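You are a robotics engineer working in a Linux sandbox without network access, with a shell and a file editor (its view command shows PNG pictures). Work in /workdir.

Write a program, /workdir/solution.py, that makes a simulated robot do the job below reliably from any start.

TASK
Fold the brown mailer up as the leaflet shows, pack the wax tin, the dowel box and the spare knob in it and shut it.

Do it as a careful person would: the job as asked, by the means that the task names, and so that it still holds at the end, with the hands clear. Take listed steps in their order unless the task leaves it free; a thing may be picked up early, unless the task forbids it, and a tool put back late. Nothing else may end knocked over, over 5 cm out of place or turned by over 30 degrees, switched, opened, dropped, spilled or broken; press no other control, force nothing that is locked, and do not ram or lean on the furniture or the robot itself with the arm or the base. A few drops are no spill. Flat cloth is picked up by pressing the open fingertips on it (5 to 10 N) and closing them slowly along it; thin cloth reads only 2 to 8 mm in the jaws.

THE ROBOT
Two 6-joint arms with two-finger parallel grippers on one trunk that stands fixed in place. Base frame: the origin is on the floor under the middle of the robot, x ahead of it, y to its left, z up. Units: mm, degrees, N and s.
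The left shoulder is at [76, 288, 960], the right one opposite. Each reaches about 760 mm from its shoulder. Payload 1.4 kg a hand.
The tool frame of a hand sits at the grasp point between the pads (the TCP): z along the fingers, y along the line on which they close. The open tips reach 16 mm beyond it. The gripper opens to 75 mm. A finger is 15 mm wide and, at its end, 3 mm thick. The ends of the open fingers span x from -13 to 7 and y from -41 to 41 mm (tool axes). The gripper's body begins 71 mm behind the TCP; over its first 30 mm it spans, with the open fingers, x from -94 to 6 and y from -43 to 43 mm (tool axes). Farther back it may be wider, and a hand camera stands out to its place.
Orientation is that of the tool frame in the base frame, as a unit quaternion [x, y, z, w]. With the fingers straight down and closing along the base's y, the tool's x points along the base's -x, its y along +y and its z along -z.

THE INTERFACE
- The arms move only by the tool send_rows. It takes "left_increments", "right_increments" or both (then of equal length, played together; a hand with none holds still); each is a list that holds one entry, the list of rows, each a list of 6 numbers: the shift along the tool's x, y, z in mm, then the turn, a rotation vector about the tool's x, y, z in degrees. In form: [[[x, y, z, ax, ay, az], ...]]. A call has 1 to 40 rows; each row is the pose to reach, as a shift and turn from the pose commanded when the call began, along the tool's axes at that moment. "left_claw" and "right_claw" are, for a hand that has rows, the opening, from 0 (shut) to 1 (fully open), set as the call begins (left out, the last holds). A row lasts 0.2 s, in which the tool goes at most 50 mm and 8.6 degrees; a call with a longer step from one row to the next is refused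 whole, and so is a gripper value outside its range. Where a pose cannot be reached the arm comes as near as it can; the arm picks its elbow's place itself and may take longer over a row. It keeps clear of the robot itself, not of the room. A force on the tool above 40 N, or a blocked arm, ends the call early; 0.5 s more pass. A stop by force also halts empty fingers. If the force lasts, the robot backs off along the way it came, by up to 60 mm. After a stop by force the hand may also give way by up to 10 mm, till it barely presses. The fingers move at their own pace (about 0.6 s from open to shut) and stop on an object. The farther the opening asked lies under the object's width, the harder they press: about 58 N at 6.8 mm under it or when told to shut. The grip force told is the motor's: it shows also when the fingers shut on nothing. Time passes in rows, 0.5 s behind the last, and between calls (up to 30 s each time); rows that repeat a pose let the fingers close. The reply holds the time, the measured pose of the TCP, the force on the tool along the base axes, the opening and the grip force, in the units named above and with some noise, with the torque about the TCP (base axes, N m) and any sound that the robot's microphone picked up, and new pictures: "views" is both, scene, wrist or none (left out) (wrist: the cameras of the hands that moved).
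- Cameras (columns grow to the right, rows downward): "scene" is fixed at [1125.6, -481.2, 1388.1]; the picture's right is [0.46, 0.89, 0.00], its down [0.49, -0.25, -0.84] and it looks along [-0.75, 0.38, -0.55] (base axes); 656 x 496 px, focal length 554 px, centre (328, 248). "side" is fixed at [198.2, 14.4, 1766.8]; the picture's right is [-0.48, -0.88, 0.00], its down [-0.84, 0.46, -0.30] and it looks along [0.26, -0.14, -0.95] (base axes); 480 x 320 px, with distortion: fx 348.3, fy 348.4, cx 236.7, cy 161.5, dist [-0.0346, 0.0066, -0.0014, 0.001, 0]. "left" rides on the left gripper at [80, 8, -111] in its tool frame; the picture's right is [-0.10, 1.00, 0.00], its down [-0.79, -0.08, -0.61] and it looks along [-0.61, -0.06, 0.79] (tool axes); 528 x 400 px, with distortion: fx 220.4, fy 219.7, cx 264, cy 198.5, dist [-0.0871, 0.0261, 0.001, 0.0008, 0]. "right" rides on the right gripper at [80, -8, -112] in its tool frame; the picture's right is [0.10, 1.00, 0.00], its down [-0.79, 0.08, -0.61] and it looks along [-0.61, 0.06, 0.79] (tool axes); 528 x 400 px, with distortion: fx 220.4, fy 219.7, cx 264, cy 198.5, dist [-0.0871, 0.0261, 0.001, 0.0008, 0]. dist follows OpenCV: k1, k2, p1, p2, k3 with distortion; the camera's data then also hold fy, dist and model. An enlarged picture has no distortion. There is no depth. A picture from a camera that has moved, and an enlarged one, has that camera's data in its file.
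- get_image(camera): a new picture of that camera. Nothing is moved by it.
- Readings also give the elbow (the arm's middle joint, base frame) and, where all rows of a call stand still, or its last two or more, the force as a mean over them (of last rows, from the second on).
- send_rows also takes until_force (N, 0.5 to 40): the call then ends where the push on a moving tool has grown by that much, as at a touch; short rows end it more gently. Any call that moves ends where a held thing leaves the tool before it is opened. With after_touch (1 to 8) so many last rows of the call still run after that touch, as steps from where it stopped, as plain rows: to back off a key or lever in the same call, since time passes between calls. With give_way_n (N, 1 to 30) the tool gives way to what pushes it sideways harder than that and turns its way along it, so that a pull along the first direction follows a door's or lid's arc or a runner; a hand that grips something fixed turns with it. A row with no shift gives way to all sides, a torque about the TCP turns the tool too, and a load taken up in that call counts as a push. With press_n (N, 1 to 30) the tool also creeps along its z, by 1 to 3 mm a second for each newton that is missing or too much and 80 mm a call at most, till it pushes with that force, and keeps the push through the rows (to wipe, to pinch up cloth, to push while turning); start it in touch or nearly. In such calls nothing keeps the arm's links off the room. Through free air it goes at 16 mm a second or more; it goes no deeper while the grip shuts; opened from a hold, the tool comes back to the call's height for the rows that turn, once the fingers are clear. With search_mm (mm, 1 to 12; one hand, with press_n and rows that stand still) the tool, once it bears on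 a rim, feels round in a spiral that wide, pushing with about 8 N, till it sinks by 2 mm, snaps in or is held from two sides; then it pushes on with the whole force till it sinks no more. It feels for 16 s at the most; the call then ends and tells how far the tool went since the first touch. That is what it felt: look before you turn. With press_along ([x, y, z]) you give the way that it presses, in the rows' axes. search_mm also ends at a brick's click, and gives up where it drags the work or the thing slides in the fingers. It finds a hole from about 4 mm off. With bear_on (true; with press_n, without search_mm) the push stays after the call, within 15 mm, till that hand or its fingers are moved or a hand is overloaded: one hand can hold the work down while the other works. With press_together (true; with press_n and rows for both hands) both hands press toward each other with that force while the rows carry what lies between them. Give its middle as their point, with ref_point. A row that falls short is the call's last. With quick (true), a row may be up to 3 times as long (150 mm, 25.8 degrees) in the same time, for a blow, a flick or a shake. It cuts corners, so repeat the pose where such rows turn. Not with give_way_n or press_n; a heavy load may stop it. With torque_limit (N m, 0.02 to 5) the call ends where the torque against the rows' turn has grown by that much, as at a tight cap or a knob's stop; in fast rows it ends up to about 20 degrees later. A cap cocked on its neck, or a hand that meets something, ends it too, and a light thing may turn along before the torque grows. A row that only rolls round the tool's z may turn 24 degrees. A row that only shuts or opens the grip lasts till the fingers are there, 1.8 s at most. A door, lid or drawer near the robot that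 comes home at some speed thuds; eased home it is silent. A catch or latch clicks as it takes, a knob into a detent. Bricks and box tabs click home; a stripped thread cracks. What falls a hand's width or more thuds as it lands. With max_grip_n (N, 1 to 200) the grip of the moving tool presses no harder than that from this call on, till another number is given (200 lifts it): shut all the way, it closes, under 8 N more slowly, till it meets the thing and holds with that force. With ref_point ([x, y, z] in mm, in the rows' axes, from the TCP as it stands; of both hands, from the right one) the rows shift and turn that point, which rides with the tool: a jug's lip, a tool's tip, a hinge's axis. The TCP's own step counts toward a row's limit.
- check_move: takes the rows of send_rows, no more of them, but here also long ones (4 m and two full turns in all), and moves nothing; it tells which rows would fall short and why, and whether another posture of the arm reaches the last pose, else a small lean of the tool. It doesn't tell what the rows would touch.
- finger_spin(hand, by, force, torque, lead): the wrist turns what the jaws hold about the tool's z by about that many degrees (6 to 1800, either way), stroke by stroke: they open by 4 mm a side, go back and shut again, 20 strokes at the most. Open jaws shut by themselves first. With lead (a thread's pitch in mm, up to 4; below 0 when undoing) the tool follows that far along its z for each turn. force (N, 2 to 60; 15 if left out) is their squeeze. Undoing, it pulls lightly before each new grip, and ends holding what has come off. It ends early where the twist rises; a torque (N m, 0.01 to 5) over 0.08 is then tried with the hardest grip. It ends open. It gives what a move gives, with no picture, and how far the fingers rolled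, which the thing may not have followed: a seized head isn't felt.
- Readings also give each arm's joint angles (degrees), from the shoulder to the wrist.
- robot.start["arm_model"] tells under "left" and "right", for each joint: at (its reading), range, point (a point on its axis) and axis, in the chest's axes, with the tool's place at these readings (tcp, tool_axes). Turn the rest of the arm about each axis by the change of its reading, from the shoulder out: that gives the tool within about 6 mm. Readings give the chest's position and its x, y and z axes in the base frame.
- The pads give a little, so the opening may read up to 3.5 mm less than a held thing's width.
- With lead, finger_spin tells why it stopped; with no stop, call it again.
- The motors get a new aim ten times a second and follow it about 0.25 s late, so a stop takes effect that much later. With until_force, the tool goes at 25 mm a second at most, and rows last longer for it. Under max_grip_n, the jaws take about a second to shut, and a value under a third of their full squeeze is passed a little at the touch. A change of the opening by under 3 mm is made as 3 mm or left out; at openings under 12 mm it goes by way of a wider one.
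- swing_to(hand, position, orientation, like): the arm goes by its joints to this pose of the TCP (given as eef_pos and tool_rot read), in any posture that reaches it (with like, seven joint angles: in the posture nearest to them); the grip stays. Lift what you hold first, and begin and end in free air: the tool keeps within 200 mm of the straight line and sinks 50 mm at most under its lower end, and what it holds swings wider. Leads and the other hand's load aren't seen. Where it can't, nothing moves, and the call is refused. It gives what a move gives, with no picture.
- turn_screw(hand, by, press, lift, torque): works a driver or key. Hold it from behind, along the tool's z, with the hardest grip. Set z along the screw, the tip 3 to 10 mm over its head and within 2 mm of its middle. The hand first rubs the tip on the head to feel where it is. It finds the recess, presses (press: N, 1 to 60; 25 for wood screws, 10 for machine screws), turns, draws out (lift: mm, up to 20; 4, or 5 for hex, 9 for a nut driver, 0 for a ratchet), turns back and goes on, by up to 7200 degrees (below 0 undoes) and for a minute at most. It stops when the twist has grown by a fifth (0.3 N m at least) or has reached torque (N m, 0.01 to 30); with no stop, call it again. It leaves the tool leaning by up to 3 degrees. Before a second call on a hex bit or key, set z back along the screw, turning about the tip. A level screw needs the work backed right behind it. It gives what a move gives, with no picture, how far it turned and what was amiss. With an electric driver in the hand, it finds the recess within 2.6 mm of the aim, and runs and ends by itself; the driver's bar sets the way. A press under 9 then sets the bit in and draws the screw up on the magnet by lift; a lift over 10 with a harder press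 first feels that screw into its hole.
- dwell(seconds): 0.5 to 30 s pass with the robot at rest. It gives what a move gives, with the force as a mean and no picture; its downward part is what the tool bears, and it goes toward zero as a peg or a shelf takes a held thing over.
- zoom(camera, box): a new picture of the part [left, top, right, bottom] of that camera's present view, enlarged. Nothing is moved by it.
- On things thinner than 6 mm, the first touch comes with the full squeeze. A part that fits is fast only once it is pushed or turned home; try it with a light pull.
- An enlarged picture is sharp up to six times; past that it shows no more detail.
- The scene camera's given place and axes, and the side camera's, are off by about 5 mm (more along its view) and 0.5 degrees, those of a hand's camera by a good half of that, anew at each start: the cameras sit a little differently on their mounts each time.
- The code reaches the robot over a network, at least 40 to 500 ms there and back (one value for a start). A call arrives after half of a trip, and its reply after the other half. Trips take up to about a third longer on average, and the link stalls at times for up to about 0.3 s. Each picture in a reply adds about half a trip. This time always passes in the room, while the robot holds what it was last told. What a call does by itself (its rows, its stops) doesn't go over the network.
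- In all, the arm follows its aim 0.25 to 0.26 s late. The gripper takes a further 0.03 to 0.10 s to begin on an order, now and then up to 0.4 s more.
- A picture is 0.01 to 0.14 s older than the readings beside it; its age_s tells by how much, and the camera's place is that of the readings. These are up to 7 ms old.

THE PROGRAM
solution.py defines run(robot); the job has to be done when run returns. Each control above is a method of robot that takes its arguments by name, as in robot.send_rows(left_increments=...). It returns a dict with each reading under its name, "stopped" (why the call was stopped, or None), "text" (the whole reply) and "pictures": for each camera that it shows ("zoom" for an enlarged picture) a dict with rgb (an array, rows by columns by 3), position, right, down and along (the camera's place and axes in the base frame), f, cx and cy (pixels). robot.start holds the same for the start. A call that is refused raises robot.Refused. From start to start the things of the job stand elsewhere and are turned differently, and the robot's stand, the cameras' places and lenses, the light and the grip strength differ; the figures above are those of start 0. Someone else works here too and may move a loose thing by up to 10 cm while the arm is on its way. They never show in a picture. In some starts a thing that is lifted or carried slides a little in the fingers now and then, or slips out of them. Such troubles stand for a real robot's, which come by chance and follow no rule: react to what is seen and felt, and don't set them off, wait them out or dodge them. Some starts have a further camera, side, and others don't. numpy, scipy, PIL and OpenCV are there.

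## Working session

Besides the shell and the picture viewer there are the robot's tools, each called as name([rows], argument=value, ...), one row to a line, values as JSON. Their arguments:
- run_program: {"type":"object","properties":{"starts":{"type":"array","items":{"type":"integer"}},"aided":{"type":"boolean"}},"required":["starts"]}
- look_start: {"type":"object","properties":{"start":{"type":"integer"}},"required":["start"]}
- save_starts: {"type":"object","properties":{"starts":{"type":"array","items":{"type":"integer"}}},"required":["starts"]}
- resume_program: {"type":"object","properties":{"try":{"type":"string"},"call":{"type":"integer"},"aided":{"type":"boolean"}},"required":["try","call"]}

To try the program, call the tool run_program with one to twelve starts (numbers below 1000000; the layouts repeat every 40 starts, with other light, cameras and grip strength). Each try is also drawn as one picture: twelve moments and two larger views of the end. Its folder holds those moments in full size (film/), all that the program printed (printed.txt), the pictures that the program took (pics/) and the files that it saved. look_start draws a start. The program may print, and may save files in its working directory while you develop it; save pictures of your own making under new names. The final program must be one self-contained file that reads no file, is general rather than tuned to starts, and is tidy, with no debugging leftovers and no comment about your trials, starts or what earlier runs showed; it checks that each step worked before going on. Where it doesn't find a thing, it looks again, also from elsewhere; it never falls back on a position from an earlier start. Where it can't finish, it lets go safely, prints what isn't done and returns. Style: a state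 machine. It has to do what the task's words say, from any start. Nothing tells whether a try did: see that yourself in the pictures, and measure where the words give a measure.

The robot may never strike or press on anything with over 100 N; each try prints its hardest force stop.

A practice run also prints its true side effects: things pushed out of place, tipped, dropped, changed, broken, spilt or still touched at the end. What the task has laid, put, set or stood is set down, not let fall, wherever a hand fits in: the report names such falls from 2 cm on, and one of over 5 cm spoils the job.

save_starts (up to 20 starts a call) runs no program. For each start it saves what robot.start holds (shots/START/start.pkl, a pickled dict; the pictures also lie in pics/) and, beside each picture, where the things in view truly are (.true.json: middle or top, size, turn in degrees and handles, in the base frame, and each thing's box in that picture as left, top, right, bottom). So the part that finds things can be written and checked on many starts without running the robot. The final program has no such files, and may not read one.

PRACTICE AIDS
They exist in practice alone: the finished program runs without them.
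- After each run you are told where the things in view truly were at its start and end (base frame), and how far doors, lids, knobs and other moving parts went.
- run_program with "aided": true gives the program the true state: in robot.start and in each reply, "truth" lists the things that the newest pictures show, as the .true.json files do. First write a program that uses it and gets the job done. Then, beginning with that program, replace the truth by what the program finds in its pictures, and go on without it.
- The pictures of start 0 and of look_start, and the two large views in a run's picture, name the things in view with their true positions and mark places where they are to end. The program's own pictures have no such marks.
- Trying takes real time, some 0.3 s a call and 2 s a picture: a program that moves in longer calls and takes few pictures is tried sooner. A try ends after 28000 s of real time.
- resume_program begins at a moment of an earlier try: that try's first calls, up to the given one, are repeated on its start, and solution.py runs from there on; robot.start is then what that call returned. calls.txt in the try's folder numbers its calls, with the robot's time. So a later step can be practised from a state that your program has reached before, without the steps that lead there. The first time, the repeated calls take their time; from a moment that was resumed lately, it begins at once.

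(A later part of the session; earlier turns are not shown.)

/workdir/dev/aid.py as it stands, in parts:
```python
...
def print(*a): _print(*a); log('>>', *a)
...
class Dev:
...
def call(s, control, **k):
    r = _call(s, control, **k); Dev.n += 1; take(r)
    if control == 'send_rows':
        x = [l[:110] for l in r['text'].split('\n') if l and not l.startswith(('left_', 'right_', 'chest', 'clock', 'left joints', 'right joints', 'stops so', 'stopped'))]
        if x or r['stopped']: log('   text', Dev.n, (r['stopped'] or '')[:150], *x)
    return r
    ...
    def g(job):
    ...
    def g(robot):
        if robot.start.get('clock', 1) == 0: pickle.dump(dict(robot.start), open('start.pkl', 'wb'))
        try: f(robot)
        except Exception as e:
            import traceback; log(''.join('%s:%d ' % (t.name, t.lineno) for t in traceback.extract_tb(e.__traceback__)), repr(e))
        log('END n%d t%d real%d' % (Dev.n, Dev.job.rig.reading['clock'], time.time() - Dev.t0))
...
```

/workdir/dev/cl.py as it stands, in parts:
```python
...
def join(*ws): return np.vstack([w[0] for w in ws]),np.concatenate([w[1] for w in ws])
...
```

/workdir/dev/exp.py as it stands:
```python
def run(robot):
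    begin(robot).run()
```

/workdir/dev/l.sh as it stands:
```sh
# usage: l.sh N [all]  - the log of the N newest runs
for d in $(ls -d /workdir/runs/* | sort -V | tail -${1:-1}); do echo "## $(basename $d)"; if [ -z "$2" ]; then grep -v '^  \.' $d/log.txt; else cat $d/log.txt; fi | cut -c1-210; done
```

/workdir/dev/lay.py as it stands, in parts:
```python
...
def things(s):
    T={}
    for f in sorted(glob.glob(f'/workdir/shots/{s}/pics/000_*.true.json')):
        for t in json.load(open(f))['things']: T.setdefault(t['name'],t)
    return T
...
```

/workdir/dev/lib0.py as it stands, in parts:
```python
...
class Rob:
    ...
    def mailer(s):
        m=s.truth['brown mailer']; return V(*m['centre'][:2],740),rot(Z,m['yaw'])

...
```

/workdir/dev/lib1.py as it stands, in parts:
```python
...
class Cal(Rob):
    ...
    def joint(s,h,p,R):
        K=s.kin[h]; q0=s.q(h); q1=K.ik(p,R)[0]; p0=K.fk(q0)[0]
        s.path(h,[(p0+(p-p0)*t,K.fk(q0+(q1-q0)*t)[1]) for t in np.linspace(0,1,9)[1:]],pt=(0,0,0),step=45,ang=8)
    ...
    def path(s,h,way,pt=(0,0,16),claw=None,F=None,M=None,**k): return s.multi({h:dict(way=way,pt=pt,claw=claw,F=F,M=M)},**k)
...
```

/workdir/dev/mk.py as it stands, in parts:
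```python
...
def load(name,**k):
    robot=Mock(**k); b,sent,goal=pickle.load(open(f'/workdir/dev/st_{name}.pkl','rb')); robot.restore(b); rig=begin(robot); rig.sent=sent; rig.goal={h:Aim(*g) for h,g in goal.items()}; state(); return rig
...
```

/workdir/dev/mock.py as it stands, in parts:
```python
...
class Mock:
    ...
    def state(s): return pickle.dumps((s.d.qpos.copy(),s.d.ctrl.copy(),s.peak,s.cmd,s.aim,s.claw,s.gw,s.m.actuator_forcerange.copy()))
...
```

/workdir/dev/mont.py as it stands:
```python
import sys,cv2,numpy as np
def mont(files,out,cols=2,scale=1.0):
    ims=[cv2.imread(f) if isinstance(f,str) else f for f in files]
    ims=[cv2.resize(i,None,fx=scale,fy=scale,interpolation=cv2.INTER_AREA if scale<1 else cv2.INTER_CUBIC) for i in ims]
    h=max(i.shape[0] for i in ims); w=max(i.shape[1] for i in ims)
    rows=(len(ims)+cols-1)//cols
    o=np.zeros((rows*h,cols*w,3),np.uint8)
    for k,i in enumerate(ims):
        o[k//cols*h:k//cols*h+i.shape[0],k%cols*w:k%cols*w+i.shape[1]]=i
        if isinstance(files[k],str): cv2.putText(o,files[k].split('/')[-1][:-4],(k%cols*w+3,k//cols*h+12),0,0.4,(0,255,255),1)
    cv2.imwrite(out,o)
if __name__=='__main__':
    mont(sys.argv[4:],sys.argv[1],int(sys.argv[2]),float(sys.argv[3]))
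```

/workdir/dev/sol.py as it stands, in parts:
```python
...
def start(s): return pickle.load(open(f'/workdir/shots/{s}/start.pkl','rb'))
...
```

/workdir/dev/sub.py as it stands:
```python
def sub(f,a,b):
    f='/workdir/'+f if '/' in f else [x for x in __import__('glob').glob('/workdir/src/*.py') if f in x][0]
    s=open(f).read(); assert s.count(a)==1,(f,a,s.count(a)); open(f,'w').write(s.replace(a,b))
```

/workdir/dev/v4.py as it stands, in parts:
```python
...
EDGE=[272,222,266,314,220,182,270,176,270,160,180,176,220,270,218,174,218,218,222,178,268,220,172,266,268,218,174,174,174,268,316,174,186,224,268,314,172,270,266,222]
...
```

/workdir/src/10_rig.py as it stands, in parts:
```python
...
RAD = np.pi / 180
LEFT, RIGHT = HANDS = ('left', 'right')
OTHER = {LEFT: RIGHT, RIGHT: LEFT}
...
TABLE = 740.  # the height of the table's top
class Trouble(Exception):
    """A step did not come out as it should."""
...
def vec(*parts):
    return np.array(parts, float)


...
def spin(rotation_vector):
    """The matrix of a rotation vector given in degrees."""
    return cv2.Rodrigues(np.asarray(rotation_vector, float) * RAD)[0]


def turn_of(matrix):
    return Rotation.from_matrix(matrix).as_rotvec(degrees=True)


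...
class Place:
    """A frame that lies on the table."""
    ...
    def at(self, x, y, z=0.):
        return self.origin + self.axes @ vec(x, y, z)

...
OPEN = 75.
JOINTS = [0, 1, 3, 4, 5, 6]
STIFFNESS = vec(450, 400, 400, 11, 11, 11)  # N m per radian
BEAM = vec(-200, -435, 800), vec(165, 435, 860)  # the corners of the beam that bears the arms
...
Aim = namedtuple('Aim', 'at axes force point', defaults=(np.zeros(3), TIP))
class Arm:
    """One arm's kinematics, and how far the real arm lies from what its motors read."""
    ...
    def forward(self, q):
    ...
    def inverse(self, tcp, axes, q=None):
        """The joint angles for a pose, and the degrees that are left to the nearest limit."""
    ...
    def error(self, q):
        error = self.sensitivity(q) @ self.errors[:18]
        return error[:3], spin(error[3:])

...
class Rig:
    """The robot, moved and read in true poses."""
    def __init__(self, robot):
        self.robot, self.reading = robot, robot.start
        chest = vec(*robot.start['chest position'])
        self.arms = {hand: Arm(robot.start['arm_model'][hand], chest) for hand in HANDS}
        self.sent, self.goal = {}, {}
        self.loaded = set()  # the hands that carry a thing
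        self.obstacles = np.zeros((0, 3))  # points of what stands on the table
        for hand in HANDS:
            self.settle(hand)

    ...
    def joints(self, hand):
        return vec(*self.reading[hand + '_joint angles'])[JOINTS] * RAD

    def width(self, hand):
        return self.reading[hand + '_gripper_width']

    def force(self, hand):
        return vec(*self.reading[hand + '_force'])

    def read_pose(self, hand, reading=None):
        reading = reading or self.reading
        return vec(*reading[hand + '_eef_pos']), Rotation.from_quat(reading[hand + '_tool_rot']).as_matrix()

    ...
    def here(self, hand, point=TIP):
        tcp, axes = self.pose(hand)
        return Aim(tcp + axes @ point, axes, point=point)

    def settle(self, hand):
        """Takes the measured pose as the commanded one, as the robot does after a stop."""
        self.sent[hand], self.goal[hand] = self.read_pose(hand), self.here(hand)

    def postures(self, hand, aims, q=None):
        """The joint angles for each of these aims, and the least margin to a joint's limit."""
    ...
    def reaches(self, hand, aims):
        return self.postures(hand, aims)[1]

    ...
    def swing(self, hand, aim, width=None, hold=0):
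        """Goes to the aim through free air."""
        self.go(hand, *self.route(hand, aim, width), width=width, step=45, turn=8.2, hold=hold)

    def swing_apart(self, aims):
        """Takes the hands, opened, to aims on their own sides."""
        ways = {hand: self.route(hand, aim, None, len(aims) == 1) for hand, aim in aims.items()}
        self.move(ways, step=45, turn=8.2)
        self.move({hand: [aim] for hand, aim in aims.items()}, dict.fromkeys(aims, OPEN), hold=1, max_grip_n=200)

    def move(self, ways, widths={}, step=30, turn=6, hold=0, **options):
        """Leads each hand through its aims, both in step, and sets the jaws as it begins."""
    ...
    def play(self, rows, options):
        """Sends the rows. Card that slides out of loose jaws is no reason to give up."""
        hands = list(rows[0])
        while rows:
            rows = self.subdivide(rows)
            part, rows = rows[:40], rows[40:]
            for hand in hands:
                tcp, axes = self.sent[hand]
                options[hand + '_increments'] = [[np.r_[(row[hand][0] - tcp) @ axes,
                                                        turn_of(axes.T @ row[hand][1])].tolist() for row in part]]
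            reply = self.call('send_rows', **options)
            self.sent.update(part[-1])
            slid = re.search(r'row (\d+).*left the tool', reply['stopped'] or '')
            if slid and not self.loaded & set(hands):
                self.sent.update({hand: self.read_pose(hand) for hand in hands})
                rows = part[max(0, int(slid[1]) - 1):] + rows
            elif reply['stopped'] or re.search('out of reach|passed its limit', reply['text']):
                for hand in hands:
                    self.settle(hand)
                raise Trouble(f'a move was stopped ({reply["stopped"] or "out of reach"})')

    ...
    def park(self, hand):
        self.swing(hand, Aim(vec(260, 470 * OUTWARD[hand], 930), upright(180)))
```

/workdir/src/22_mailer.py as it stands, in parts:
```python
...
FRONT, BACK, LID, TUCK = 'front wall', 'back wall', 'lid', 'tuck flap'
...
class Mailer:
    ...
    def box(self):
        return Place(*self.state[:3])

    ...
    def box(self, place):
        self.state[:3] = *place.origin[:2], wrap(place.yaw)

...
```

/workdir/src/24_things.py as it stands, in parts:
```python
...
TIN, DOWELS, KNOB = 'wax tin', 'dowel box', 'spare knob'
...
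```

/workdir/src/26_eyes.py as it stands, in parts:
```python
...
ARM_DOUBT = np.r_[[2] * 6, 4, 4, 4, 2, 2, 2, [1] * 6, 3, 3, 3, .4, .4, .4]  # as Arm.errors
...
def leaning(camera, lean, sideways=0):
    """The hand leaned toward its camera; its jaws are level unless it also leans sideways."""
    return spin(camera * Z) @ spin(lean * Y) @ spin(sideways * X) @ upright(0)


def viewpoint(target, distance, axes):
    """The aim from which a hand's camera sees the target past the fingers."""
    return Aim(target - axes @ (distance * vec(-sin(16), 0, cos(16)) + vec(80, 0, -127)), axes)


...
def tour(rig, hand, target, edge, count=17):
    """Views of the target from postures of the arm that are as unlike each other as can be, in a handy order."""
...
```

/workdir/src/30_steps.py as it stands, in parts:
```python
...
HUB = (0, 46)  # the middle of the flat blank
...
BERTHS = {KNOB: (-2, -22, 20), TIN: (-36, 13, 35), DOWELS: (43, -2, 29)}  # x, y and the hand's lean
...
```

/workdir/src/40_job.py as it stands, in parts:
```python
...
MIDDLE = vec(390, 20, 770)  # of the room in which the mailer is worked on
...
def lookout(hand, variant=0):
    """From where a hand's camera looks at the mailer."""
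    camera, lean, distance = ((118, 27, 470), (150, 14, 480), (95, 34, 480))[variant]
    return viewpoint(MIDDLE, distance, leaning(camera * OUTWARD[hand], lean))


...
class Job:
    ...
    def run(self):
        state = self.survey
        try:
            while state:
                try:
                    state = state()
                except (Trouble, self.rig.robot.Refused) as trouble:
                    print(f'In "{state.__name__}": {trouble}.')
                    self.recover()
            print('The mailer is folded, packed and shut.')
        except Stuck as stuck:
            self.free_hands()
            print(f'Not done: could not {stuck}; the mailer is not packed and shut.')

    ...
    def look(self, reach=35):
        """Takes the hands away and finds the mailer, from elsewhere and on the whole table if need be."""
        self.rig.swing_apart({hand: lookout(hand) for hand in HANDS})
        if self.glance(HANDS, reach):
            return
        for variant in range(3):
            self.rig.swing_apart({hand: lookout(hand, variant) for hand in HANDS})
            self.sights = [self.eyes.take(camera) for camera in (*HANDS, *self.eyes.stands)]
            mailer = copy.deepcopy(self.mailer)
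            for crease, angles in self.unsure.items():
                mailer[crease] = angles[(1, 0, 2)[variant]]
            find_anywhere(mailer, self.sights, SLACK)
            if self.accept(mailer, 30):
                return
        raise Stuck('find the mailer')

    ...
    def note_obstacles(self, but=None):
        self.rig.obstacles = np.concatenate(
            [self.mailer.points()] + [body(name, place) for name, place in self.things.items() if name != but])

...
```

```bash
cd /workdir && sh dev/l.sh 2
```

```text
## 059_start3
STATE calibrate 0..80 t139 real107
cal edge 312.0 Counter({'right': 20, 'left': 20, 'scene': 2, 'side': 2}) miss [1.6 2.5 3.5]
  thing spare knob 4 495,-439,0 [-8.8  2. ] 
  thing wax tin 4 560,343,0 [-6.5  1.2] 
  thing dowel box 4 563,-325,246 [-7.2 -0.8] yaw0
  thing wax tin 1 558,344,0 [-7.5  2. ] 
STATE clear 80..96 t169 real130
  thing dowel box 1 562,-326,246 [-8.  -2.2] yaw0
STATE clear 96..106 t190 real147
LOOK 1 n112 t194 q0.88 481,-18,-81.9 offset[-7.9  1.   0.1] d[0. 0. 0.] (0s)
STATE clear 106..112 t194 real153
LOOK 2 n124 t220 q0.84 449,88,-145.7 d[ 1.  -0.3  0.2] (0s)
STATE align 112..124 t220 real188
STATE align 124..126 t228 real192
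>> In "align": a hand cannot reach [491. -64. 849.].
LOOK 3 n136 t238 q0.84 452,91,-145.9 d[ 1.2 -0.2  0.1] (0s)
STATE align 136..138 t246 real205
>> In "align": a hand cannot reach [493. -61. 849.].
LOOK 4 n148 t256 q0.84 451,90,-145.8 d[ 1.1 -0.5  0.2] (0s)
STATE align 148..150 t264 real219
>> In "align": a hand cannot reach [493. -62. 849.].
LOOK 5 n160 t273 q0.83 450,89,-145.6 d[ 1.2 -0.1 -0.7] (0s)
STATE align 160..162 t282 real234
>> In "align": a hand cannot reach [492. -63. 849.].
LOOK 6 n172 t292 q0.83 448,87,-145.2 d[ 1.1  0.4 -0.3] (0s)
STATE align 172..174 t300 real248
>> In "align": a hand cannot reach [491. -64. 849.].
LOOK 7 n184 t310 q0.83 446,86,-144.8 d[0.8 0.3 0.1] (0s)
STATE align 184..186 t318 real263
>> In "align": a hand cannot reach [490. -65. 849.].
LOOK 8 n196 t327 q0.83 444,85,-144.7 d[ 1.2 -0.3  0.2] (0s)
STATE align 196..201 t346 real300
>> In "align": a hand cannot reach [548. 170. 789.].
   text 204  right hand out of reach, approached as far as the arm can: row 3 (row 3: the arm would meet the other arm; sho
LOOK 9 n212 t358 q0.80 462,108,-186.4 d[-0.6  0.5  0.6] (0s)
   text 214 stopped in row 5 (left hand): the force on the tool passed its limit at 50 N (the readings are from after the stop); the commanded pose is now the mea
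STATE align 212..214 t366 real319
>> In "align": a move was stopped (stopped in row 5 (left hand): the force on the tool passed its limit at 50 N (the readings are from after the stop); the commanded pose is now the measured one).
LOOK 10 n224 t376 q0.85 459,103,173.4 d[ 1.1 -0.1 -0.6] (0s)
LOOK 11 n236 t397 q0.81 470,117,148.5 d[ 2.1 -0.9 -0.6] (0s)
STATE align 224..236 t397 real353
LOOK 12 n248 t420 q0.88 469,118,117.8 d[ 2.9 -0.8 -0.3] (0s)
STATE align 236..248 t420 real379
STATE align 248..250 t427 real383
>> In "align": a hand cannot reach [458. -14. 850.].
LOOK 13 n260 t437 q0.88 470,119,117.7 d[ 2.7 -0.4 -0.4] (0s)
STATE align 260..262 t444 real396
>> In "align": a hand cannot reach [458. -14. 850.].
LOOK 14 n272 t454 q0.87 469,118,117.8 d[ 2.8 -0.9 -0.3] (0s)
STATE align 272..274 t461 real409
>> In "align": a hand cannot reach [458. -14. 850.].
LOOK 15 n284 t471 q0.88 469,119,117.7 d[ 2.2 -0.4 -0.3] (0s)
>> Not done: could not turn the blank; the mailer is not packed and shut.
END n286 t476 real421
## 059_start12
STATE calibrate 0..80 t135 real103
cal edge 222.0 Counter({'right': 20, 'left': 19, 'scene': 2, 'side': 2}) miss [1.5 2.5 3.1]
>> In "clear": a hand cannot reach [ 323. -310. 1046.].
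LOOK 1 n88 t141 q0.84 352,45,-104.4 offset[4.5 1.8 0.6] d[0. 0. 0.] (0s)
>> In "clear": a hand cannot reach [ 323. -310. 1046.].
LOOK 2 n96 t148 q0.83 353,45,-104.4 d[ 0.1  0.2 -0. ] (0s)
>> In "clear": a hand cannot reach [ 324. -310. 1046.].
LOOK 3 n104 t154 q0.83 352,45,-104.4 d[-0.   0.2  0. ] (0s)
>> In "clear": a hand cannot reach [ 323. -310. 1046.].
LOOK 4 n112 t161 q0.83 353,45,-104.4 d[0.1 0.5 0. ] (0s)
>> In "clear": a hand cannot reach [ 323. -310. 1046.].
LOOK 5 n120 t167 q0.85 353,45,-104.3 d[0.1 0.5 0.1] (0s)
>> In "clear": a hand cannot reach [ 324. -310. 1046.].
LOOK 6 n128 t173 q0.85 353,45,-104.4 d[0.2 0.2 0. ] (0s)
>> In "clear": a hand cannot reach [ 323. -310. 1046.].
LOOK 7 n136 t180 q0.84 353,45,-104.4 d[0.2 0.4 0. ] (0s)
>> In "clear": a hand cannot reach [ 323. -310. 1046.].
LOOK 8 n144 t186 q0.85 353,45,-104.4 d[ 0.2  0.4 -0. ] (0s)
>> In "clear": a hand cannot reach [ 324. -311. 1046.].
LOOK 9 n152 t192 q0.84 353,45,-104.4 d[0.2 0.4 0. ] (0s)
>> In "clear": a hand cannot reach [ 323. -310. 1046.].
LOOK 10 n160 t199 q0.84 353,45,-104.5 d[ 0.3  0.2 -0.1] (0s)
>> In "clear": a hand cannot reach [ 323. -310. 1046.].
LOOK 11 n168 t205 q0.85 353,45,-104.4 d[0.  0.3 0. ] (0s)
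>> In "clear": a hand cannot reach [ 323. -310. 1046.].
LOOK 12 n176 t211 q0.85 353,45,-104.4 d[0.2 0.5 0. ] (0s)
>> In "clear": a hand cannot reach [ 323. -310. 1046.].
>> Not done: could not keep the arms from being stopped; the mailer is not packed and shut.
END n178 t215 real168
```

```bash
cd /workdir && cat dev/mock.py | head -90; cat dev/lay.py; cat dev/v4.py; grep -B1 -A3 "text 204" runs/059_start3/log.txt | cut -c1-300; python -c "
import pickle;s=pickle.load(open('shots/3/start.pkl','rb'));m=s['arm_model']['left'];print(m['range'],m['at'])"
```

```text
"""Local physics mock-up (dev only) with the robot's API."""
import numpy as np, mujoco, pickle, cv2
from scipy.spatial.transform import Rotation as Ro
from scipy.spatial import ConvexHull
_src=open('/workdir/dev/lib0.py').read().replace("LOG=open('log.txt','w')",''); _g={}; exec(_src,_g); Kin,V,rot,unit=_g['Kin'],_g['V'],_g['rot'],_g['unit']
def arc(cx,cy,r,a0,a1,n=4): return [(cx+r*np.cos(a),cy+r*np.sin(a)) for a in np.radians(np.linspace(a0,a1,n))]
def rect(x0,x1,y0,y1): return [(x0,y0),(x1,y0),(x1,y1),(x0,y1)]
def sym(p): return p+[(-x,y) for x,y in p[::-1]]
PAN={'base':(None,None,None,rect(-95.7,95.7,-56,56),0),
 'front wall':('base',(0,-56),(-1,0),rect(-93.4,93.4,-109.3,-56),187),
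 'back wall':('base',(0,56),(1,0),rect(-93.4,93.4,56,110.1),187),
 'lid':('back wall',(0,110.1),(1,0),rect(-87.4,87.4,110.1,219.6),175),
 'tuck flap':('lid',(0,219.6),(1,0),sym([(83.3,219.6)]+arc(61.3,247.2,22,0,90)),167)}
for n,s in (('right',1),('left',-1)):
    f=lambda P: [(s*x,y) for x,y in P]; ax=(0,-s)
    ear=[(93.4,57.7),(143,57.7),(145.5,60.5),(145.5,92),(120,106),(93.4,108.5)]
    PAN[n+' front ear']=('front wall',(s*93.4,-83),ax,f([(x,-y) for x,y in ear]),51)
    PAN[n+' back ear']=('back wall',(s*93.4,83),ax,f(ear),51)
    PAN[n+' lid wing']=('lid',(s*87.4,165),ax,f([(87.4,216),(133.4,200),(133.4,165),(130,152),(122,139),(112,125.5),(100,115.5),(87.4,111)]),104)
    PAN[n+' outer wall']=('base',(s*95.7,0),ax,f(rect(95.7,149.8,-56,56)),112)
    PAN[n+' wall top']=(n+' outer wall',(s*149.8,0),ax,f(rect(149.8,154.6,-54,54)),110)
    PAN[n+' inner wall']=(n+' wall top',(s*154.6,0),ax,f([(154.6,-53.5),(207.5,-51),(207.5,51),(154.6,53.5)]),107)
def fmt(a,k=1e-3): return ' '.join('%.6g'%(v*k) for v in np.ravel(a))
class Refused(Exception): pass
class Mock:
    Refused=Refused
    def __init__(s,pose=(350,0,-90),edge=200,bend={},items={},lo=-100,hi=178,stiff=.7,mu=.55,latched=(),rho=5e-7,fmu=.4,kg=.012):
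        st=pickle.load(open('/workdir/shots/9/start.pkl','rb')); s.am=st['arm_model']
        s.kin={h:Kin(s.am[h],V(0,0,960)) for h in ('left','right')}
        meshes=[]; s.shape={}
        def mesh(name,pts,rgb,extra=''):
            meshes.append(f'<mesh name="{name}" vertex="{fmt(pts)}"/>'); s.shape[name]=(np.array(pts,float),rgb)
            return f'<geom name="{name}" type="mesh" mesh="{name}" {extra}/>'
        def box(x0,x1,y0,y1,z0,z1): return [(x,y,z) for x in (x0,x1) for y in (y0,y1) for z in (z0,z1)]
        def cyl(a,b,r):
            a,b=np.array(a,float),np.array(b,float); d=unit(b-a); u=unit(np.cross(d,[.3,.5,.8])); v=np.cross(d,u)
            return [c+r*(u*np.cos(t)+v*np.sin(t)) for c in (a,b) for t in np.arange(10)*np.pi/5]
        def panel(n):
            par,o,ax,poly,L=PAN[n]; id=n.replace(' ','_'); area=ConvexHull(poly).volume
            g=mesh(id,[(x,y,z) for x,y in poly for z in (-.8,.8)],(90,140,190),f'mass="{area*rho+1e-4}" friction="{mu}" contype="1" conaffinity="15" solref="0.004 1"')
            j='<freejoint name="box"/>' if par is None else f'<joint name="{id}" pos="{fmt((*o,0))}" axis="{ax[0]} {ax[1]} 0" range="{lo} {hi}" stiffness="{stiff*L*1e-3}" damping="{L*1.5e-5}" frictionloss="{stiff*L*1e-3*.145}" solreffriction="0.002 1" solimpfriction="0.999 0.9999 0.001" armature="2e-5" solreflimit="0.004 1"/>'
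            pos=f'pos="{fmt((pose[0],pose[1],740.8))}" euler="0 0 {pose[2]}"' if par is None else ''
            return f'<body name="{id}" {pos}>{j}{g}'+''.join(panel(c) for c in PAN if PAN[c][0]==n)+'</body>'
        arms='';act='';eq=''
        for h,ct,ca in (('left',2,13),('right',4,11)):
            K=s.kin[h]; T=lambda P: np.array(P,float)@K.R.T+K.tcp; c=f'contype="{ct}" conaffinity="{ca}" mass="0" friction="0.7" solref="0.004 1"'; col=(70,70,70) if h=='left' else (100,80,70)
            P=K.pt; W=T([(-44,0,-166)])[0]; x=''
            geo=['',mesh(h+'1',cyl(P[1],P[2],36),(200,200,200),c),mesh(h+'2',cyl(P[2],P[3],34),(200,200,200),c),
                 mesh(h+'3',cyl(P[3]-34*K.ax[3],P[3]+34*K.ax[3],34),col,c)+mesh(h+'3b',cyl(P[4],P[4]-K.ax[5]*0+ (P[3]-P[4])*.5,32),col,c),
                 mesh(h+'4',cyl(W+K.ax[4]*98,W-K.ax[4]*30,31),col,c),
                 mesh(h+'body',T(box(-95,7,-44,44,-95,-60)),col,c)+mesh(h+'rail',T(box(-94,6,-40,40,-60,-54)+box(-66,6,-20,20,-54,-42)),col,c)+mesh(h+'cyl',T(cyl((-44,0,-101),(-44,0,-170),29)),col,c)
                 +mesh(h+'stalk',T(box(-20,80,-6,6,-128,-116)),col,c)+mesh(h+'cam',T(box(72,104,-20 if h=='right' else -8,8 if h=='right' else 20,-136,-102)),col,c)]
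            for sg,fn in ((1,'a'),(-1,'b')):
                def sec(z,x0,t): return [(x,sg*y,z) for x in (x0,6) for y in (0,t)]
                cf=c.replace('solref="0.004 1"','solref="0.006 1"')
                lowf=cf.replace('0.7',str(fmu))+' priority="1"'
                geo[5]+=f'<body gravcomp="1"><inertial pos="{fmt(K.tcp)}" mass="0.05" diaginertia="1e-4 1e-4 1e-4"/><joint name="{h}{fn}" type="slide" axis="{fmt(sg*K.R[:,1],1)}" range="0 0.0375" damping="20" armature="0.1"/>'\
                  +mesh(h+fn+'0',T(np.array(sec(16,-6,2.3)+sec(-15,-33,6.8))+(0,sg*.2,0)),col,lowf)+mesh(h+fn+'1',T(np.array(sec(-15,-33,6.8)+sec(-42,-62,17)+sec(-60,-62,22))+(0,sg*.2,0)),col,lowf)+mesh(h+'p'+fn+'0',T([(x,sg*y,z) for x,z in ((-5.5,15.5),(5.5,15.5),(5.5,-15),(-32,-15)) for y in (0,1.5)]),col,cf.replace('0.7','1.1'))+'</body>'
            for k in range(6):
                m=(.5,1.2,1,.4,.3,.6)[k]; cm=(P[0],(P[1]+P[2])/2,(P[2]+P[3])/2,P[3],P[4],T([(-44,0,-100)])[0])[k]
                x+=f'<body gravcomp="1"><inertial pos="{fmt(cm)}" mass="{m}" diaginertia="0.002 0.002 0.002"/><joint name="{h}{k}" pos="{fmt(P[k])}" axis="{fmt(K.ax[k],1)}" armature="{.05 if k<3 else .003}" damping="{(30,30,25,.7,.7,.5)[k]}" frictionloss="{.4 if k<3 else .02}"/>'+geo[k]
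                act+=f'<position name="{h}{k}" joint="{h}{k}" kp="{_g["KP"][k]}"/>'
            arms+=x+'</body>'*6
            act+=f'<position name="{h}g" joint="{h}a" kp="34000" forcelimited="true" forcerange="-116 116"/>'; eq+=f'<joint joint1="{h}a" joint2="{h}b" solref="0.003 1"/>'
        it=''
        for n,(x,y,yaw) in items.items():
            pts={'wax tin':cyl((0,0,-10),(0,0,10),26),'dowel box':box(-30,30,-19,19,-10,10),'spare knob':cyl((0,0,-11),(0,0,11),17)}[n]
            it+=f'<body name="{n}" pos="{fmt((x,y,751.5))}" euler="0 0 {yaw}"><freejoint/>'+mesh(n,pts,(80,200,80),'mass="%g" friction="0.5" contype="1" conaffinity="15"'%kg)+'</body>'
        beam=mesh('beam',box(-80,166,-435,435,800,861),(40,40,40),'contype="8" conaffinity="0"')
        card=panel('base')
        xml=f'''<mujoco><option timestep="0.001" integrator="implicitfast" cone="elliptic" impratio="10"><flag multiccd="enable"/></option><default><geom solimp="0.95 0.99 0.001"/></default><asset>{"".join(meshes)}</asset><worldbody>
        <geom name="table" type="box" pos="{fmt((edge+500,0,715))}" size="0.5 0.8 0.025" friction="{mu}" contype="8" conaffinity="0" solref="0.004 1"/>{beam}{card}{arms}{it}</worldbody><actuator>{act}</actuator><equality>{eq}</equality></mujoco>'''
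        m=s.m=mujoco.MjModel.from_xml_string(xml); d=s.d=mujoco.MjData(m); s.edge=edge; s.items=list(items)
        s.hn=[n for n in PAN if n!='base']; s.hq=np.array([m.joint(n.replace(' ','_')).qposadr[0] for n in s.hn]); s.peak=np.zeros((3,len(s.hn)))
        for n,a in bend.items(): i=s.hn.index(n); d.qpos[s.hq[i]]=np.radians(a); s.peak[0,i]=(a-8.3)/.55+24; s.peak[2,i]=a-8.3
        s.fixed=[s.hn.index(f'{a} {b}') for a in latched for b in ('outer wall','wall top','inner wall')]
        for i in s.fixed: d.qpos[s.hq[i]]=np.pi/2; j=m.joint(s.hn[i].replace(' ','_')); j.stiffness=4; m.dof_damping[j.dofadr]=.02
        s.jq={h:np.array([m.joint(h+str(k)).qposadr[0] for k in range(6)]) for h in s.kin}; s.ac={h:np.array([m.actuator(h+str(k)).id for k in range(6)]) for h in s.kin}
        s.cmd={};s.aim={};s.claw={};s.gw={}
        for h,y in (('left',480),('right',-480)):
            p,R=V(260,y,914),np.diag([-1.,1,-1]); q=s.kin[h].ik(p,R)[0]; s.cmd[h]=(p,R); s.aim[h]=q
            d.qpos[s.jq[h]]=d.ctrl[s.ac[h]]=q-s.kin[h].at; s.claw[h]=s.gw[h]=.0375
            for f in 'ab': d.qpos[m.joint(h+f).qposadr[0]]=.0375
        s.warn=set(); s.film=[]; s.run(.3); s.start=s.read(); s.start['arm_model']=s.am; s.every=None
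    def q(s,h): return s.d.qpos[s.jq[h]]+s.kin[h].at
    def wrench(s,h):
        J=s.kin[h].fk(s.q(h))[2].copy(); J[:3]/=1000
        return np.linalg.solve(J.T,s.d.qfrc_constraint[[s.m.joint(h+str(k)).dofadr[0] for k in range(6)]])
    def run(s,T,to={}):
        m,d=s.m,s.d; n=int(round(T/.005)); a0={h:s.aim[h].copy() for h in to}
import json,glob,pickle,numpy as np
def things(s):
    T={}
    for f in sorted(glob.glob(f'/workdir/shots/{s}/pics/000_*.true.json')):
        for t in json.load(open(f))['things']: T.setdefault(t['name'],t)
    return T
if __name__=='__main__':
    for s in range(40):
        T=things(s); f=lambda n:'%4d %4d %4d'%(*T[n]['centre'][:2],T[n].get('yaw',0)) if n in T else '   ?    ?    ?'
        st=pickle.load(open(f'shots/{s}/start.pkl','rb'))
        print('%2d'%s,'|',f('brown mailer'),'|',f('wax tin')[:9],'|',f('dowel box'),'|',f('spare knob')[:9],'|',np.array(st['left_eef_pos']).astype(int),np.array(st['right_eef_pos']).astype(int),st['pictures']['scene']['position'].astype(int))
    print({k for s in range(40) for k in things(s)})
    print(things(0)['wax tin'],things(0)['brown mailer'],things(0)['brown mailer lid']); print(st['pictures']['left'].keys(),st['pictures']['scene'].keys())
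from sol import *
class R: pass
EDGE=[272,222,266,314,220,182,270,176,270,160,180,176,220,270,218,174,218,218,222,178,268,220,172,266,268,218,174,174,174,268,316,174,186,224,268,314,172,270,266,222]
if __name__=='__main__':
  for s in range(40):
    r=R(); r.start=start(s); rig=Rig(r); T=things(s); P={n:Place(*T[n]['centre'][:2],T[n]['yaw']) for n in (TIN,DOWELS,KNOB)}; b=T['brown mailer']; b=Place(*b['centre'][:2],b['yaw']); out='%2d'%s; t0=time.time()
    for n in P:
        ob=np.concatenate([body(k,P[k]) for k in P if k!=n]); g,e=best_grasp(rig,n,P[n],ob,(15,0,28,38,-12,-24),True); out+=' | %s %4d %3d e%d'%(g.hand[0],wrap(g.camera),g.lean,e)
    t1=time.time(); print(out,[len(tour(rig,h,b.at(*HUB),EDGE[s],999)) for h in HANDS],'%.1f %.1f'%(t1-t0,time.time()-t1))
  . 203 release.grip r w17 e[ 4 -2  1] F[ 5 -1 13] 
   text 204  right hand out of reach, approached as far as the arm can: row 3 (row 3: the arm would meet the other arm; sho
  . 204 release.shift r w18 e[0 0 0] F[ 0 -1 -1] 
LOOK 9 n212 t358 q0.80 462,108,-186.4 d[-0.6  0.5  0.6] (0s)
  . 213 drag.press_down l w0 e[ 15  -5 -34] F[-1  1  1] 
[[-148.0, 173.0], [-88.0, 118.0], [0.0, 0.0], [2.0, 175.0], [-88.0, 88.0], [2.0, 178.0], [-118.0, 118.0]] [34.5, 21.97, 0.0, 84.79, 73.04, 89.79, 34.36]
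```

```bash
cd /workdir && cat > dev/dry.py <<'E'
"""Kinematic dry run of the state machine: reach, arm-arm, beam, leaflet and table clearance."""
import sol, sys, collections
from sol import *
from v4 import EDGE
class Refused(Exception): pass
class Fake:
    Refused=Refused
    def __init__(s,n,rng):
        s.start=dict(start(n)); s.rng=rng; s.edge=EDGE[n%40]; s.t=0; s.worst={}; s.r={k:v for k,v in s.start.items() if k not in ('pictures','arm_model')}
        s.arms={h:Arm(s.start['arm_model'][h],vec(*s.start['chest position'])) for h in HANDS}; s.held={}
        s.cmd={h:(vec(*s.r[h+'_eef_pos']),Rotation.from_quat(s.r[h+'_tool_rot']).as_matrix()) for h in HANDS}; s.q={h:vec(*s.r[h+'_joint angles'])[JOINTS]*RAD for h in HANDS}
    def note(s,kind,v,lim):
        f=sys._getframe(1); names=[]
        while f: names.append(f.f_code.co_name); f=f.f_back
        names=[n for n in names if n not in ('note','send_rows','call','play','move','go','<module>','run','one','<lambda>','grip','shift')]
        key=(kind,'<'.join(names[:3]))
        if v<lim: s.worst[key]=min(s.worst.get(key,999),v)
        return names
    def balls(s,h):
        a=s.job.rig.arms[h]; q=s.q[h]; tcp,ax=s.cmd[h]; sh,tw=a.error(q); q2,_=a.inverse(tcp+sh,tw@ax,q)
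        m,r=a.balls(q2,s.r[h+'_gripper_width']); p=a.forward(q2)[3]
        return np.r_[m,np.linspace(p[1],p[2],5)[1:-1]],np.r_[r,[38]*3]
    def send_rows(s,**k):
        hands=[h for h in HANDS if h+'_increments' in k]; base=dict(s.cmd); n=len(k[hands[0]+'_increments'][0]); assert n<=40
        for h in hands:
            if h+'_claw' in k: s.r[h+'_gripper_width']=max(75*k[h+'_claw'],s.held.get(h,0))
        for i in range(n):
            for h in hands:
                row=vec(*k[h+'_increments'][0][i]); new=base[h][0]+base[h][1]@row[:3],base[h][1]@spin(row[3:])
                assert np.linalg.norm(new[0]-s.cmd[h][0])<50.01 and np.linalg.norm(turn_of(new[1].T@s.cmd[h][1]))<8.61
                s.cmd[h]=new; q,m=s.arms[h].inverse(*new,s.q[h]); s.note('jump',-np.abs(q-s.q[h]).max()/RAD,-25); s.q[h]=q; names=s.note('limit',m,1.5)
            B={h:s.balls(h) for h in HANDS}
            s.note('arms',(cdist(B[LEFT][0],B[RIGHT][0])-B[LEFT][1][:,None]-B[RIGHT][1]).min(),8)
            for h in hands:
                m,r=B[h]; s.note('beam',(np.linalg.norm(m-np.clip(m,*BEAM),axis=1)-r)[:-3].min(),5)
                s.note('table',(m[6:,2]-r[6:]).min()-TABLE,0)
                low=m[:,2]-r<TABLE+330; s.note('leaflet',((s.edge+350+(m[:,2]-TABLE)*.35-m[:,0]-r)[low&(abs(m[:,1])<330)]).min(initial=99),0)
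                if 'swing' in names or 'swing_apart' in names:
                    ob=s.job.rig.obstacles
                    if len(ob): s.note('things',(cdist(m,ob).min(1)-r).min(),0)
        s.t+=.2*n+.7
        for h in hands:
            s.r[h+'_eef_pos'],s.r[h+'_tool_rot']=s.cmd[h][0],Rotation.from_matrix(s.cmd[h][1]).as_quat(); j=np.zeros(7); j[JOINTS]=s.q[h]/RAD; s.r[h+'_joint angles']=j
        return dict(s.r,stopped=None,text='click')
    def dwell(s,seconds): s.t+=seconds; return dict(s.r,stopped=None,text='')
class FEyes:
    stands=[]
    def take(s,c): return None
class Dry(Job):
    def survey(j):
        j.edge=j.rig.robot.edge; j.note_obstacles()
        for h in HANDS:
            j.rig.park(OTHER[h])
            for aim in tour(j.rig,h,j.mailer.box.at(*HUB),j.edge)+[lookout(h)]: j.rig.swing(h,aim,OPEN,hold=2)
        j.rig.swing_apart({h:lookout(h) for h in HANDS}); return j.clear
    def glance(j,hands,reach=35):
        rng=j.rig.robot.rng
        for c,(_,l,_) in j.unsure.items(): j.mailer[c]=max(l,min(j.mailer[c],20)+8) if c==FRONT and l<15 else l+rng.uniform(-3,3)
        if len(hands)>1: j.mailer.state[:3]+=rng.normal(0,1,3)*(vec(8,8,2) if j.mailer[BACK]<45 or abs(j.mailer[FRONT]-42)<5 else vec(2,2,.7))
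        j.unsure={}; j.note_obstacles(); return True
def one(n,skip=False):
    rng=np.random.default_rng(n); rb=Fake(n%40,rng); j=rb.job=Dry(rb); j.eyes=FEyes(); T=things(n%40); P={k:Place(*T[k]['centre'][:2],T[k]['yaw'] if k==DOWELS else 0) for k in BERTHS}
    b=T['brown mailer']; j.mailer.box=Place(*b['centre'][:2],b['yaw'])
    for h in HANDS: j.rig.arms[h].errors[:]=rng.normal(0,1,24)*ARM_DOUBT*.6; j.rig.settle(h)
    last=[None]; out=[]
    def ft(name,sights,near=None,reach=0): last[0]=name; return P[name]
    def pu(rig,at,g): rb.held[g.hand]=g.across-1; last.append((g.camera,P[last[0]].yaw,last[0])); _pu(rig,at,g)
    def sd(rig,at,g): c,y,nm=last[-1]; _sd(rig,at,g); rb.held[g.hand]=0; P[nm]=Place(*at[:2],y+g.camera-c if nm==DOWELS else 0)
    sol.find_thing,sol.pick_up,sol.set_down=ft,pu,sd; sol.print=lambda s: out.append(s)
    class S:
        def project(s,p): return p
    sol.bare_table=lambda s:None; sol.sample=lambda im,p,o=0:(p[:,0]>rb.edge)*1.; j.eyes.take=lambda c:S()
    if skip: j.edge=rb.edge; j.survey=j.clear; j.note_obstacles()
    j.run(); return rb,j,out
_pu,_sd=sol.pick_up,sol.set_down
def job(a):
    rb,j,out=one(*a); return a[0],rb.t,rb.worst,out,{k:v for k,v in j.tries.items() if v>1}
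if __name__=='__main__':
    from multiprocessing import Pool
    W=collections.defaultdict(list)
    for n,t,worst,out,tries in Pool(2).imap(job,[(n,len(sys.argv)>2) for n in eval(sys.argv[1])]):
        c=collections.Counter(re.sub(r'\[.*','',o) for o in out if not o.startswith('The mailer is f'))
        if c or tries.get('turn the blank',0)>5: print(n,'e%d t%d'%(EDGE[n%40],t),tries,dict(c),[o for o in out if '[' in o][:1])
        for k,v in worst.items(): W[k].append((round(v),n))
    for k,v in sorted(W.items()): print(*k,len(v),sorted(v)[:3])
E
python - <<'E'
import sys; sys.path.insert(0,'/workdir/dev')
from sub import sub
sub('10_','''    def inverse(self, tcp, axes, q=None):
        """The joint angles for a pose, and the degrees that are left to the nearest limit."""''','''    def inverse(self, tcp, axes, q=None):
        """The joint angles for a pose, or the nearest to it, and whether they reach it."""''')
sub('10_','''                return q, min((q - self.limits[:, 0]).min(), (self.limits[:, 1] - q).min()) / RAD
''','''                return q, True
''')
sub('10_','''        return q, -99.
''','''        return q, False

    def margin(self, q):
        """The degrees that are left to the nearest limit of a joint."""
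        return min((q - self.limits[:, 0]).min(), (self.limits[:, 1] - q).min()) / RAD
''')
sub('10_','''    def command(self, tcp, axes, force, moment, q):
        """The pose to ask for, so that the hand truly comes to this one against that load."""
        q, _ = self.inverse(tcp, axes, q)
        shift, twist = self.error(q)
        tcp, axes = tcp - shift, twist.T @ axes
        q, margin = self.inverse(tcp, axes, q)
        if margin < 0:
            raise Trouble(f'a hand cannot reach {tcp.round()}')
        if force.any():
            give = self.forward(q)[2].T @ np.r_[force, moment] / 1000 / STIFFNESS
            tcp, axes = self.forward(q - give)[:2]
        return tcp, axes, q
''','''    def posture(self, tcp, axes, q=None):
        """What the motors read when the hand truly has this pose, and their margin."""
        shift, twist = self.error(self.inverse(tcp, axes, q)[0])
        q, reached = self.inverse(tcp - shift, twist.T @ axes, q)
        return q, self.margin(q) if reached else -99.

    def true_pose(self, q):
        (tcp, axes, _, _), (shift, twist) = self.forward(q), self.error(q)
        return tcp + shift, twist @ axes

    def command(self, tcp, axes, force, moment, q):
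        """The pose to ask for, so that the hand truly comes to this one against that load."""
        q, margin = self.posture(tcp, axes, q)
        if margin < 0:
            raise Trouble(f'a hand cannot reach {tcp.round()}')
        give = self.forward(q)[2].T @ np.r_[force, moment] / 1000 / STIFFNESS
        return *self.forward(q - give)[:2], q
''')
sub('10_','''        tcp, axes, jacobian, pivots = self.forward(q)
        finger =''','''        (tcp, axes), (_, _, jacobian, pivots) = self.true_pose(q), self.forward(q)
        finger =''')
sub('10_','q, margin = self.arms[hand].inverse(aim.at - aim.axes @ aim.point, aim.axes, q)','q, margin = self.arms[hand].posture(aim.at - aim.axes @ aim.point, aim.axes, q)')
sub('10_','''        """Aims along a straight line, between which the hand turns as its joints turn most simply."""
        (first,), _ = self.postures(hand, [start])
        (last,), _ = self.postures(hand, [end])
        count = 2 + int(max(np.linalg.norm(end.at - start.at) / 40, np.abs(last - first).max() / RAD / 12))
        return [Aim(start.at + (end.at - start.at) * share, self.arms[hand].forward(first + (last - first) * share)[1],
                    point=end.point) for share in np.linspace(0, 1, count)[1:-1]] + [end]
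''','''        """Aims on the way that the joints take most simply, straightened where the arm can follow."""
        (first,), _ = self.postures(hand, [start])
        (last,), _ = self.postures(hand, [end])
        count = 2 + int(max(np.linalg.norm(end.at - start.at) / 40, np.abs(last - first).max() / RAD / 12))
        shares = np.linspace(0, 1, count)[1:-1]
        poses = [self.arms[hand].true_pose(first + (last - first) * share) for share in shares]
        curved = [Aim(tcp + axes @ end.point, axes, point=end.point) for tcp, axes in poses]
        straight = [aim._replace(at=start.at + (end.at - start.at) * share) for aim, share in zip(curved, shares)]
        return (straight if self.reaches(hand, straight) > 3 else curved) + [end]
''')
sub('10_','''        self.move({hand: [aim] for hand, aim in aims.items()}, dict.fromkeys(aims, OPEN), hold=1, max_grip_n=200)
''','''        self.move({hand: [aim] for hand, aim in aims.items()}, dict.fromkeys(aims, OPEN), hold=1, max_grip_n=200)
        for hand in aims:
            if np.linalg.norm(self.read_pose(hand)[0] - self.sent[hand][0]) > 8:
                self.settle(hand)
''')
sub('40_','''        rig.settle(hand)
        if rig.goal''','''        rig.goal[hand] = rig.here(hand)
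        if rig.goal''')
E
sed -i 's/q,m=s.arms\[h\].inverse(\*new,s.q\[h\]);/q,m=s.arms[h].inverse(*new,s.q[h]); m=s.arms[h].margin(q) if m else -99;/; s/a=s.job.rig.arms\[h\]; q=s.q\[h\]; tcp,ax=s.cmd\[h\]; sh,tw=a.error(q); q2,_=a.inverse(tcp+sh,tw@ax,q)/a=s.job.rig.arms[h]; q2=s.q[h]/' dev/dry.py
cd dev; cat > t.py <<'E'
from sol import *
class R: start=start(3)
rig=Rig(R)
print([[round(rig.reaches(h,[lookout(h,v)])) for v in range(3)] for h in HANDS])
for x,y in ((400,340),(600,300),(420,120),(420,500)):
  for d in (440,380):
    print(x,y,d,[(l,round(rig.reaches(LEFT,[viewpoint(vec(x,y,TABLE),d,leaning(165,l))]))) for l in (4,10,16,22,28,34)])
E
python t.py; time python dry.py "[3]"
```

```text
[[16, -3, 3], [19, -6, 8]]
400 340 440 [(4, -1), (10, 7), (16, 13), (22, 17), (28, 19), (34, 19)]
400 340 380 [(4, 12), (10, 19), (16, 26), (22, 31), (28, 35), (34, 36)]
600 300 440 [(4, -99), (10, -99), (16, 6), (22, 23), (28, 36), (34, 47)]
600 300 380 [(4, -99), (10, -99), (16, 15), (22, 31), (28, 45), (34, 57)]
420 120 440 [(4, -6), (10, 7), (16, 16), (22, 24), (28, 30), (34, 35)]
420 120 380 [(4, 7), (10, 18), (16, 28), (22, 36), (28, 44), (34, 37)]
420 500 440 [(4, -11), (10, 0), (16, 7), (22, 13), (28, 16), (34, 19)]
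420 500 380 [(4, 4), (10, 13), (16, 19), (22, 25), (28, 30), (34, 33)]
3 e314 t153 {'keep the arms from being stopped': 13} {'In "clear": a hand cannot reach ': 13, 'Not done: could not keep the arms from being stopped; the mailer is not packed and shut.': 1} ['In "clear": a hand cannot reach [ 341.  324. 1051.].']
real	0m7.776s
user	0m7.701s
sys	0m0.055s
```

```bash
cd /workdir/dev; cat > t.py <<'E'
from sol import *
class R: start=start(3)
rig=Rig(R)
for c in (85,95,105,135,150,165):
  for d in (470,420):
    print(c,d,[(l,round(rig.reaches(LEFT,[viewpoint(MIDDLE,d,leaning(c,l))]))) for l in (14,20,27,34,40)])
E
python t.py
python - <<'E'
from sub import sub
sub('40_','((400, 340, 4), (600, 300, 22), (420, 120, 10), (420, 500, 10))','((400, 340, 16), (600, 300, 24), (420, 120, 18), (420, 500, 22))')
sub('40_','TABLE), 440, leaning(','TABLE), 410, leaning(')
E
time python dry.py "[3]"
```

```text
85 470 [(14, -23), (20, -13), (27, -7), (34, -5), (40, -5)]
85 420 [(14, -6), (20, 1), (27, 5), (34, 8), (40, 8)]
95 470 [(14, -13), (20, -4), (27, 2), (34, 5), (40, 6)]
95 420 [(14, 0), (20, 7), (27, 13), (34, 18), (40, 20)]
105 470 [(14, -8), (20, 2), (27, 9), (34, 13), (40, 15)]
105 420 [(14, 4), (20, 12), (27, 20), (34, 26), (40, 29)]
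135 470 [(14, -1), (20, 10), (27, 20), (34, 28), (40, 32)]
135 420 [(14, 10), (20, 20), (27, 31), (34, 39), (40, 36)]
150 470 [(14, -1), (20, 10), (27, 19), (34, 26), (40, 30)]
150 420 [(14, 9), (20, 20), (27, 30), (34, 38), (40, 38)]
165 470 [(14, -4), (20, 6), (27, 14), (34, 19), (40, 22)]
165 420 [(14, 6), (20, 16), (27, 25), (34, 32), (40, 37)]
3 e314 t755 {'turn the blank': 7, 'keep the arms from being stopped': 2, 'lift the front wall': 2} {'In "align": a hand cannot reach ': 2} ['In "align": a hand cannot reach [483. -62. 848.].']
jump swing<press_down<drag 1 [(-28, 3)]
jump swing_apart<look<align 1 [(-28, 3)]
limit swing<tuck_in<shut 1 [(1, 3)]
limit tuck_in<shut<job 1 [(1, 3)]
table push_front_up<raise_front<job 1 [(-15, 3)]
real	0m26.273s
user	0m26.225s
sys	0m0.046s
```

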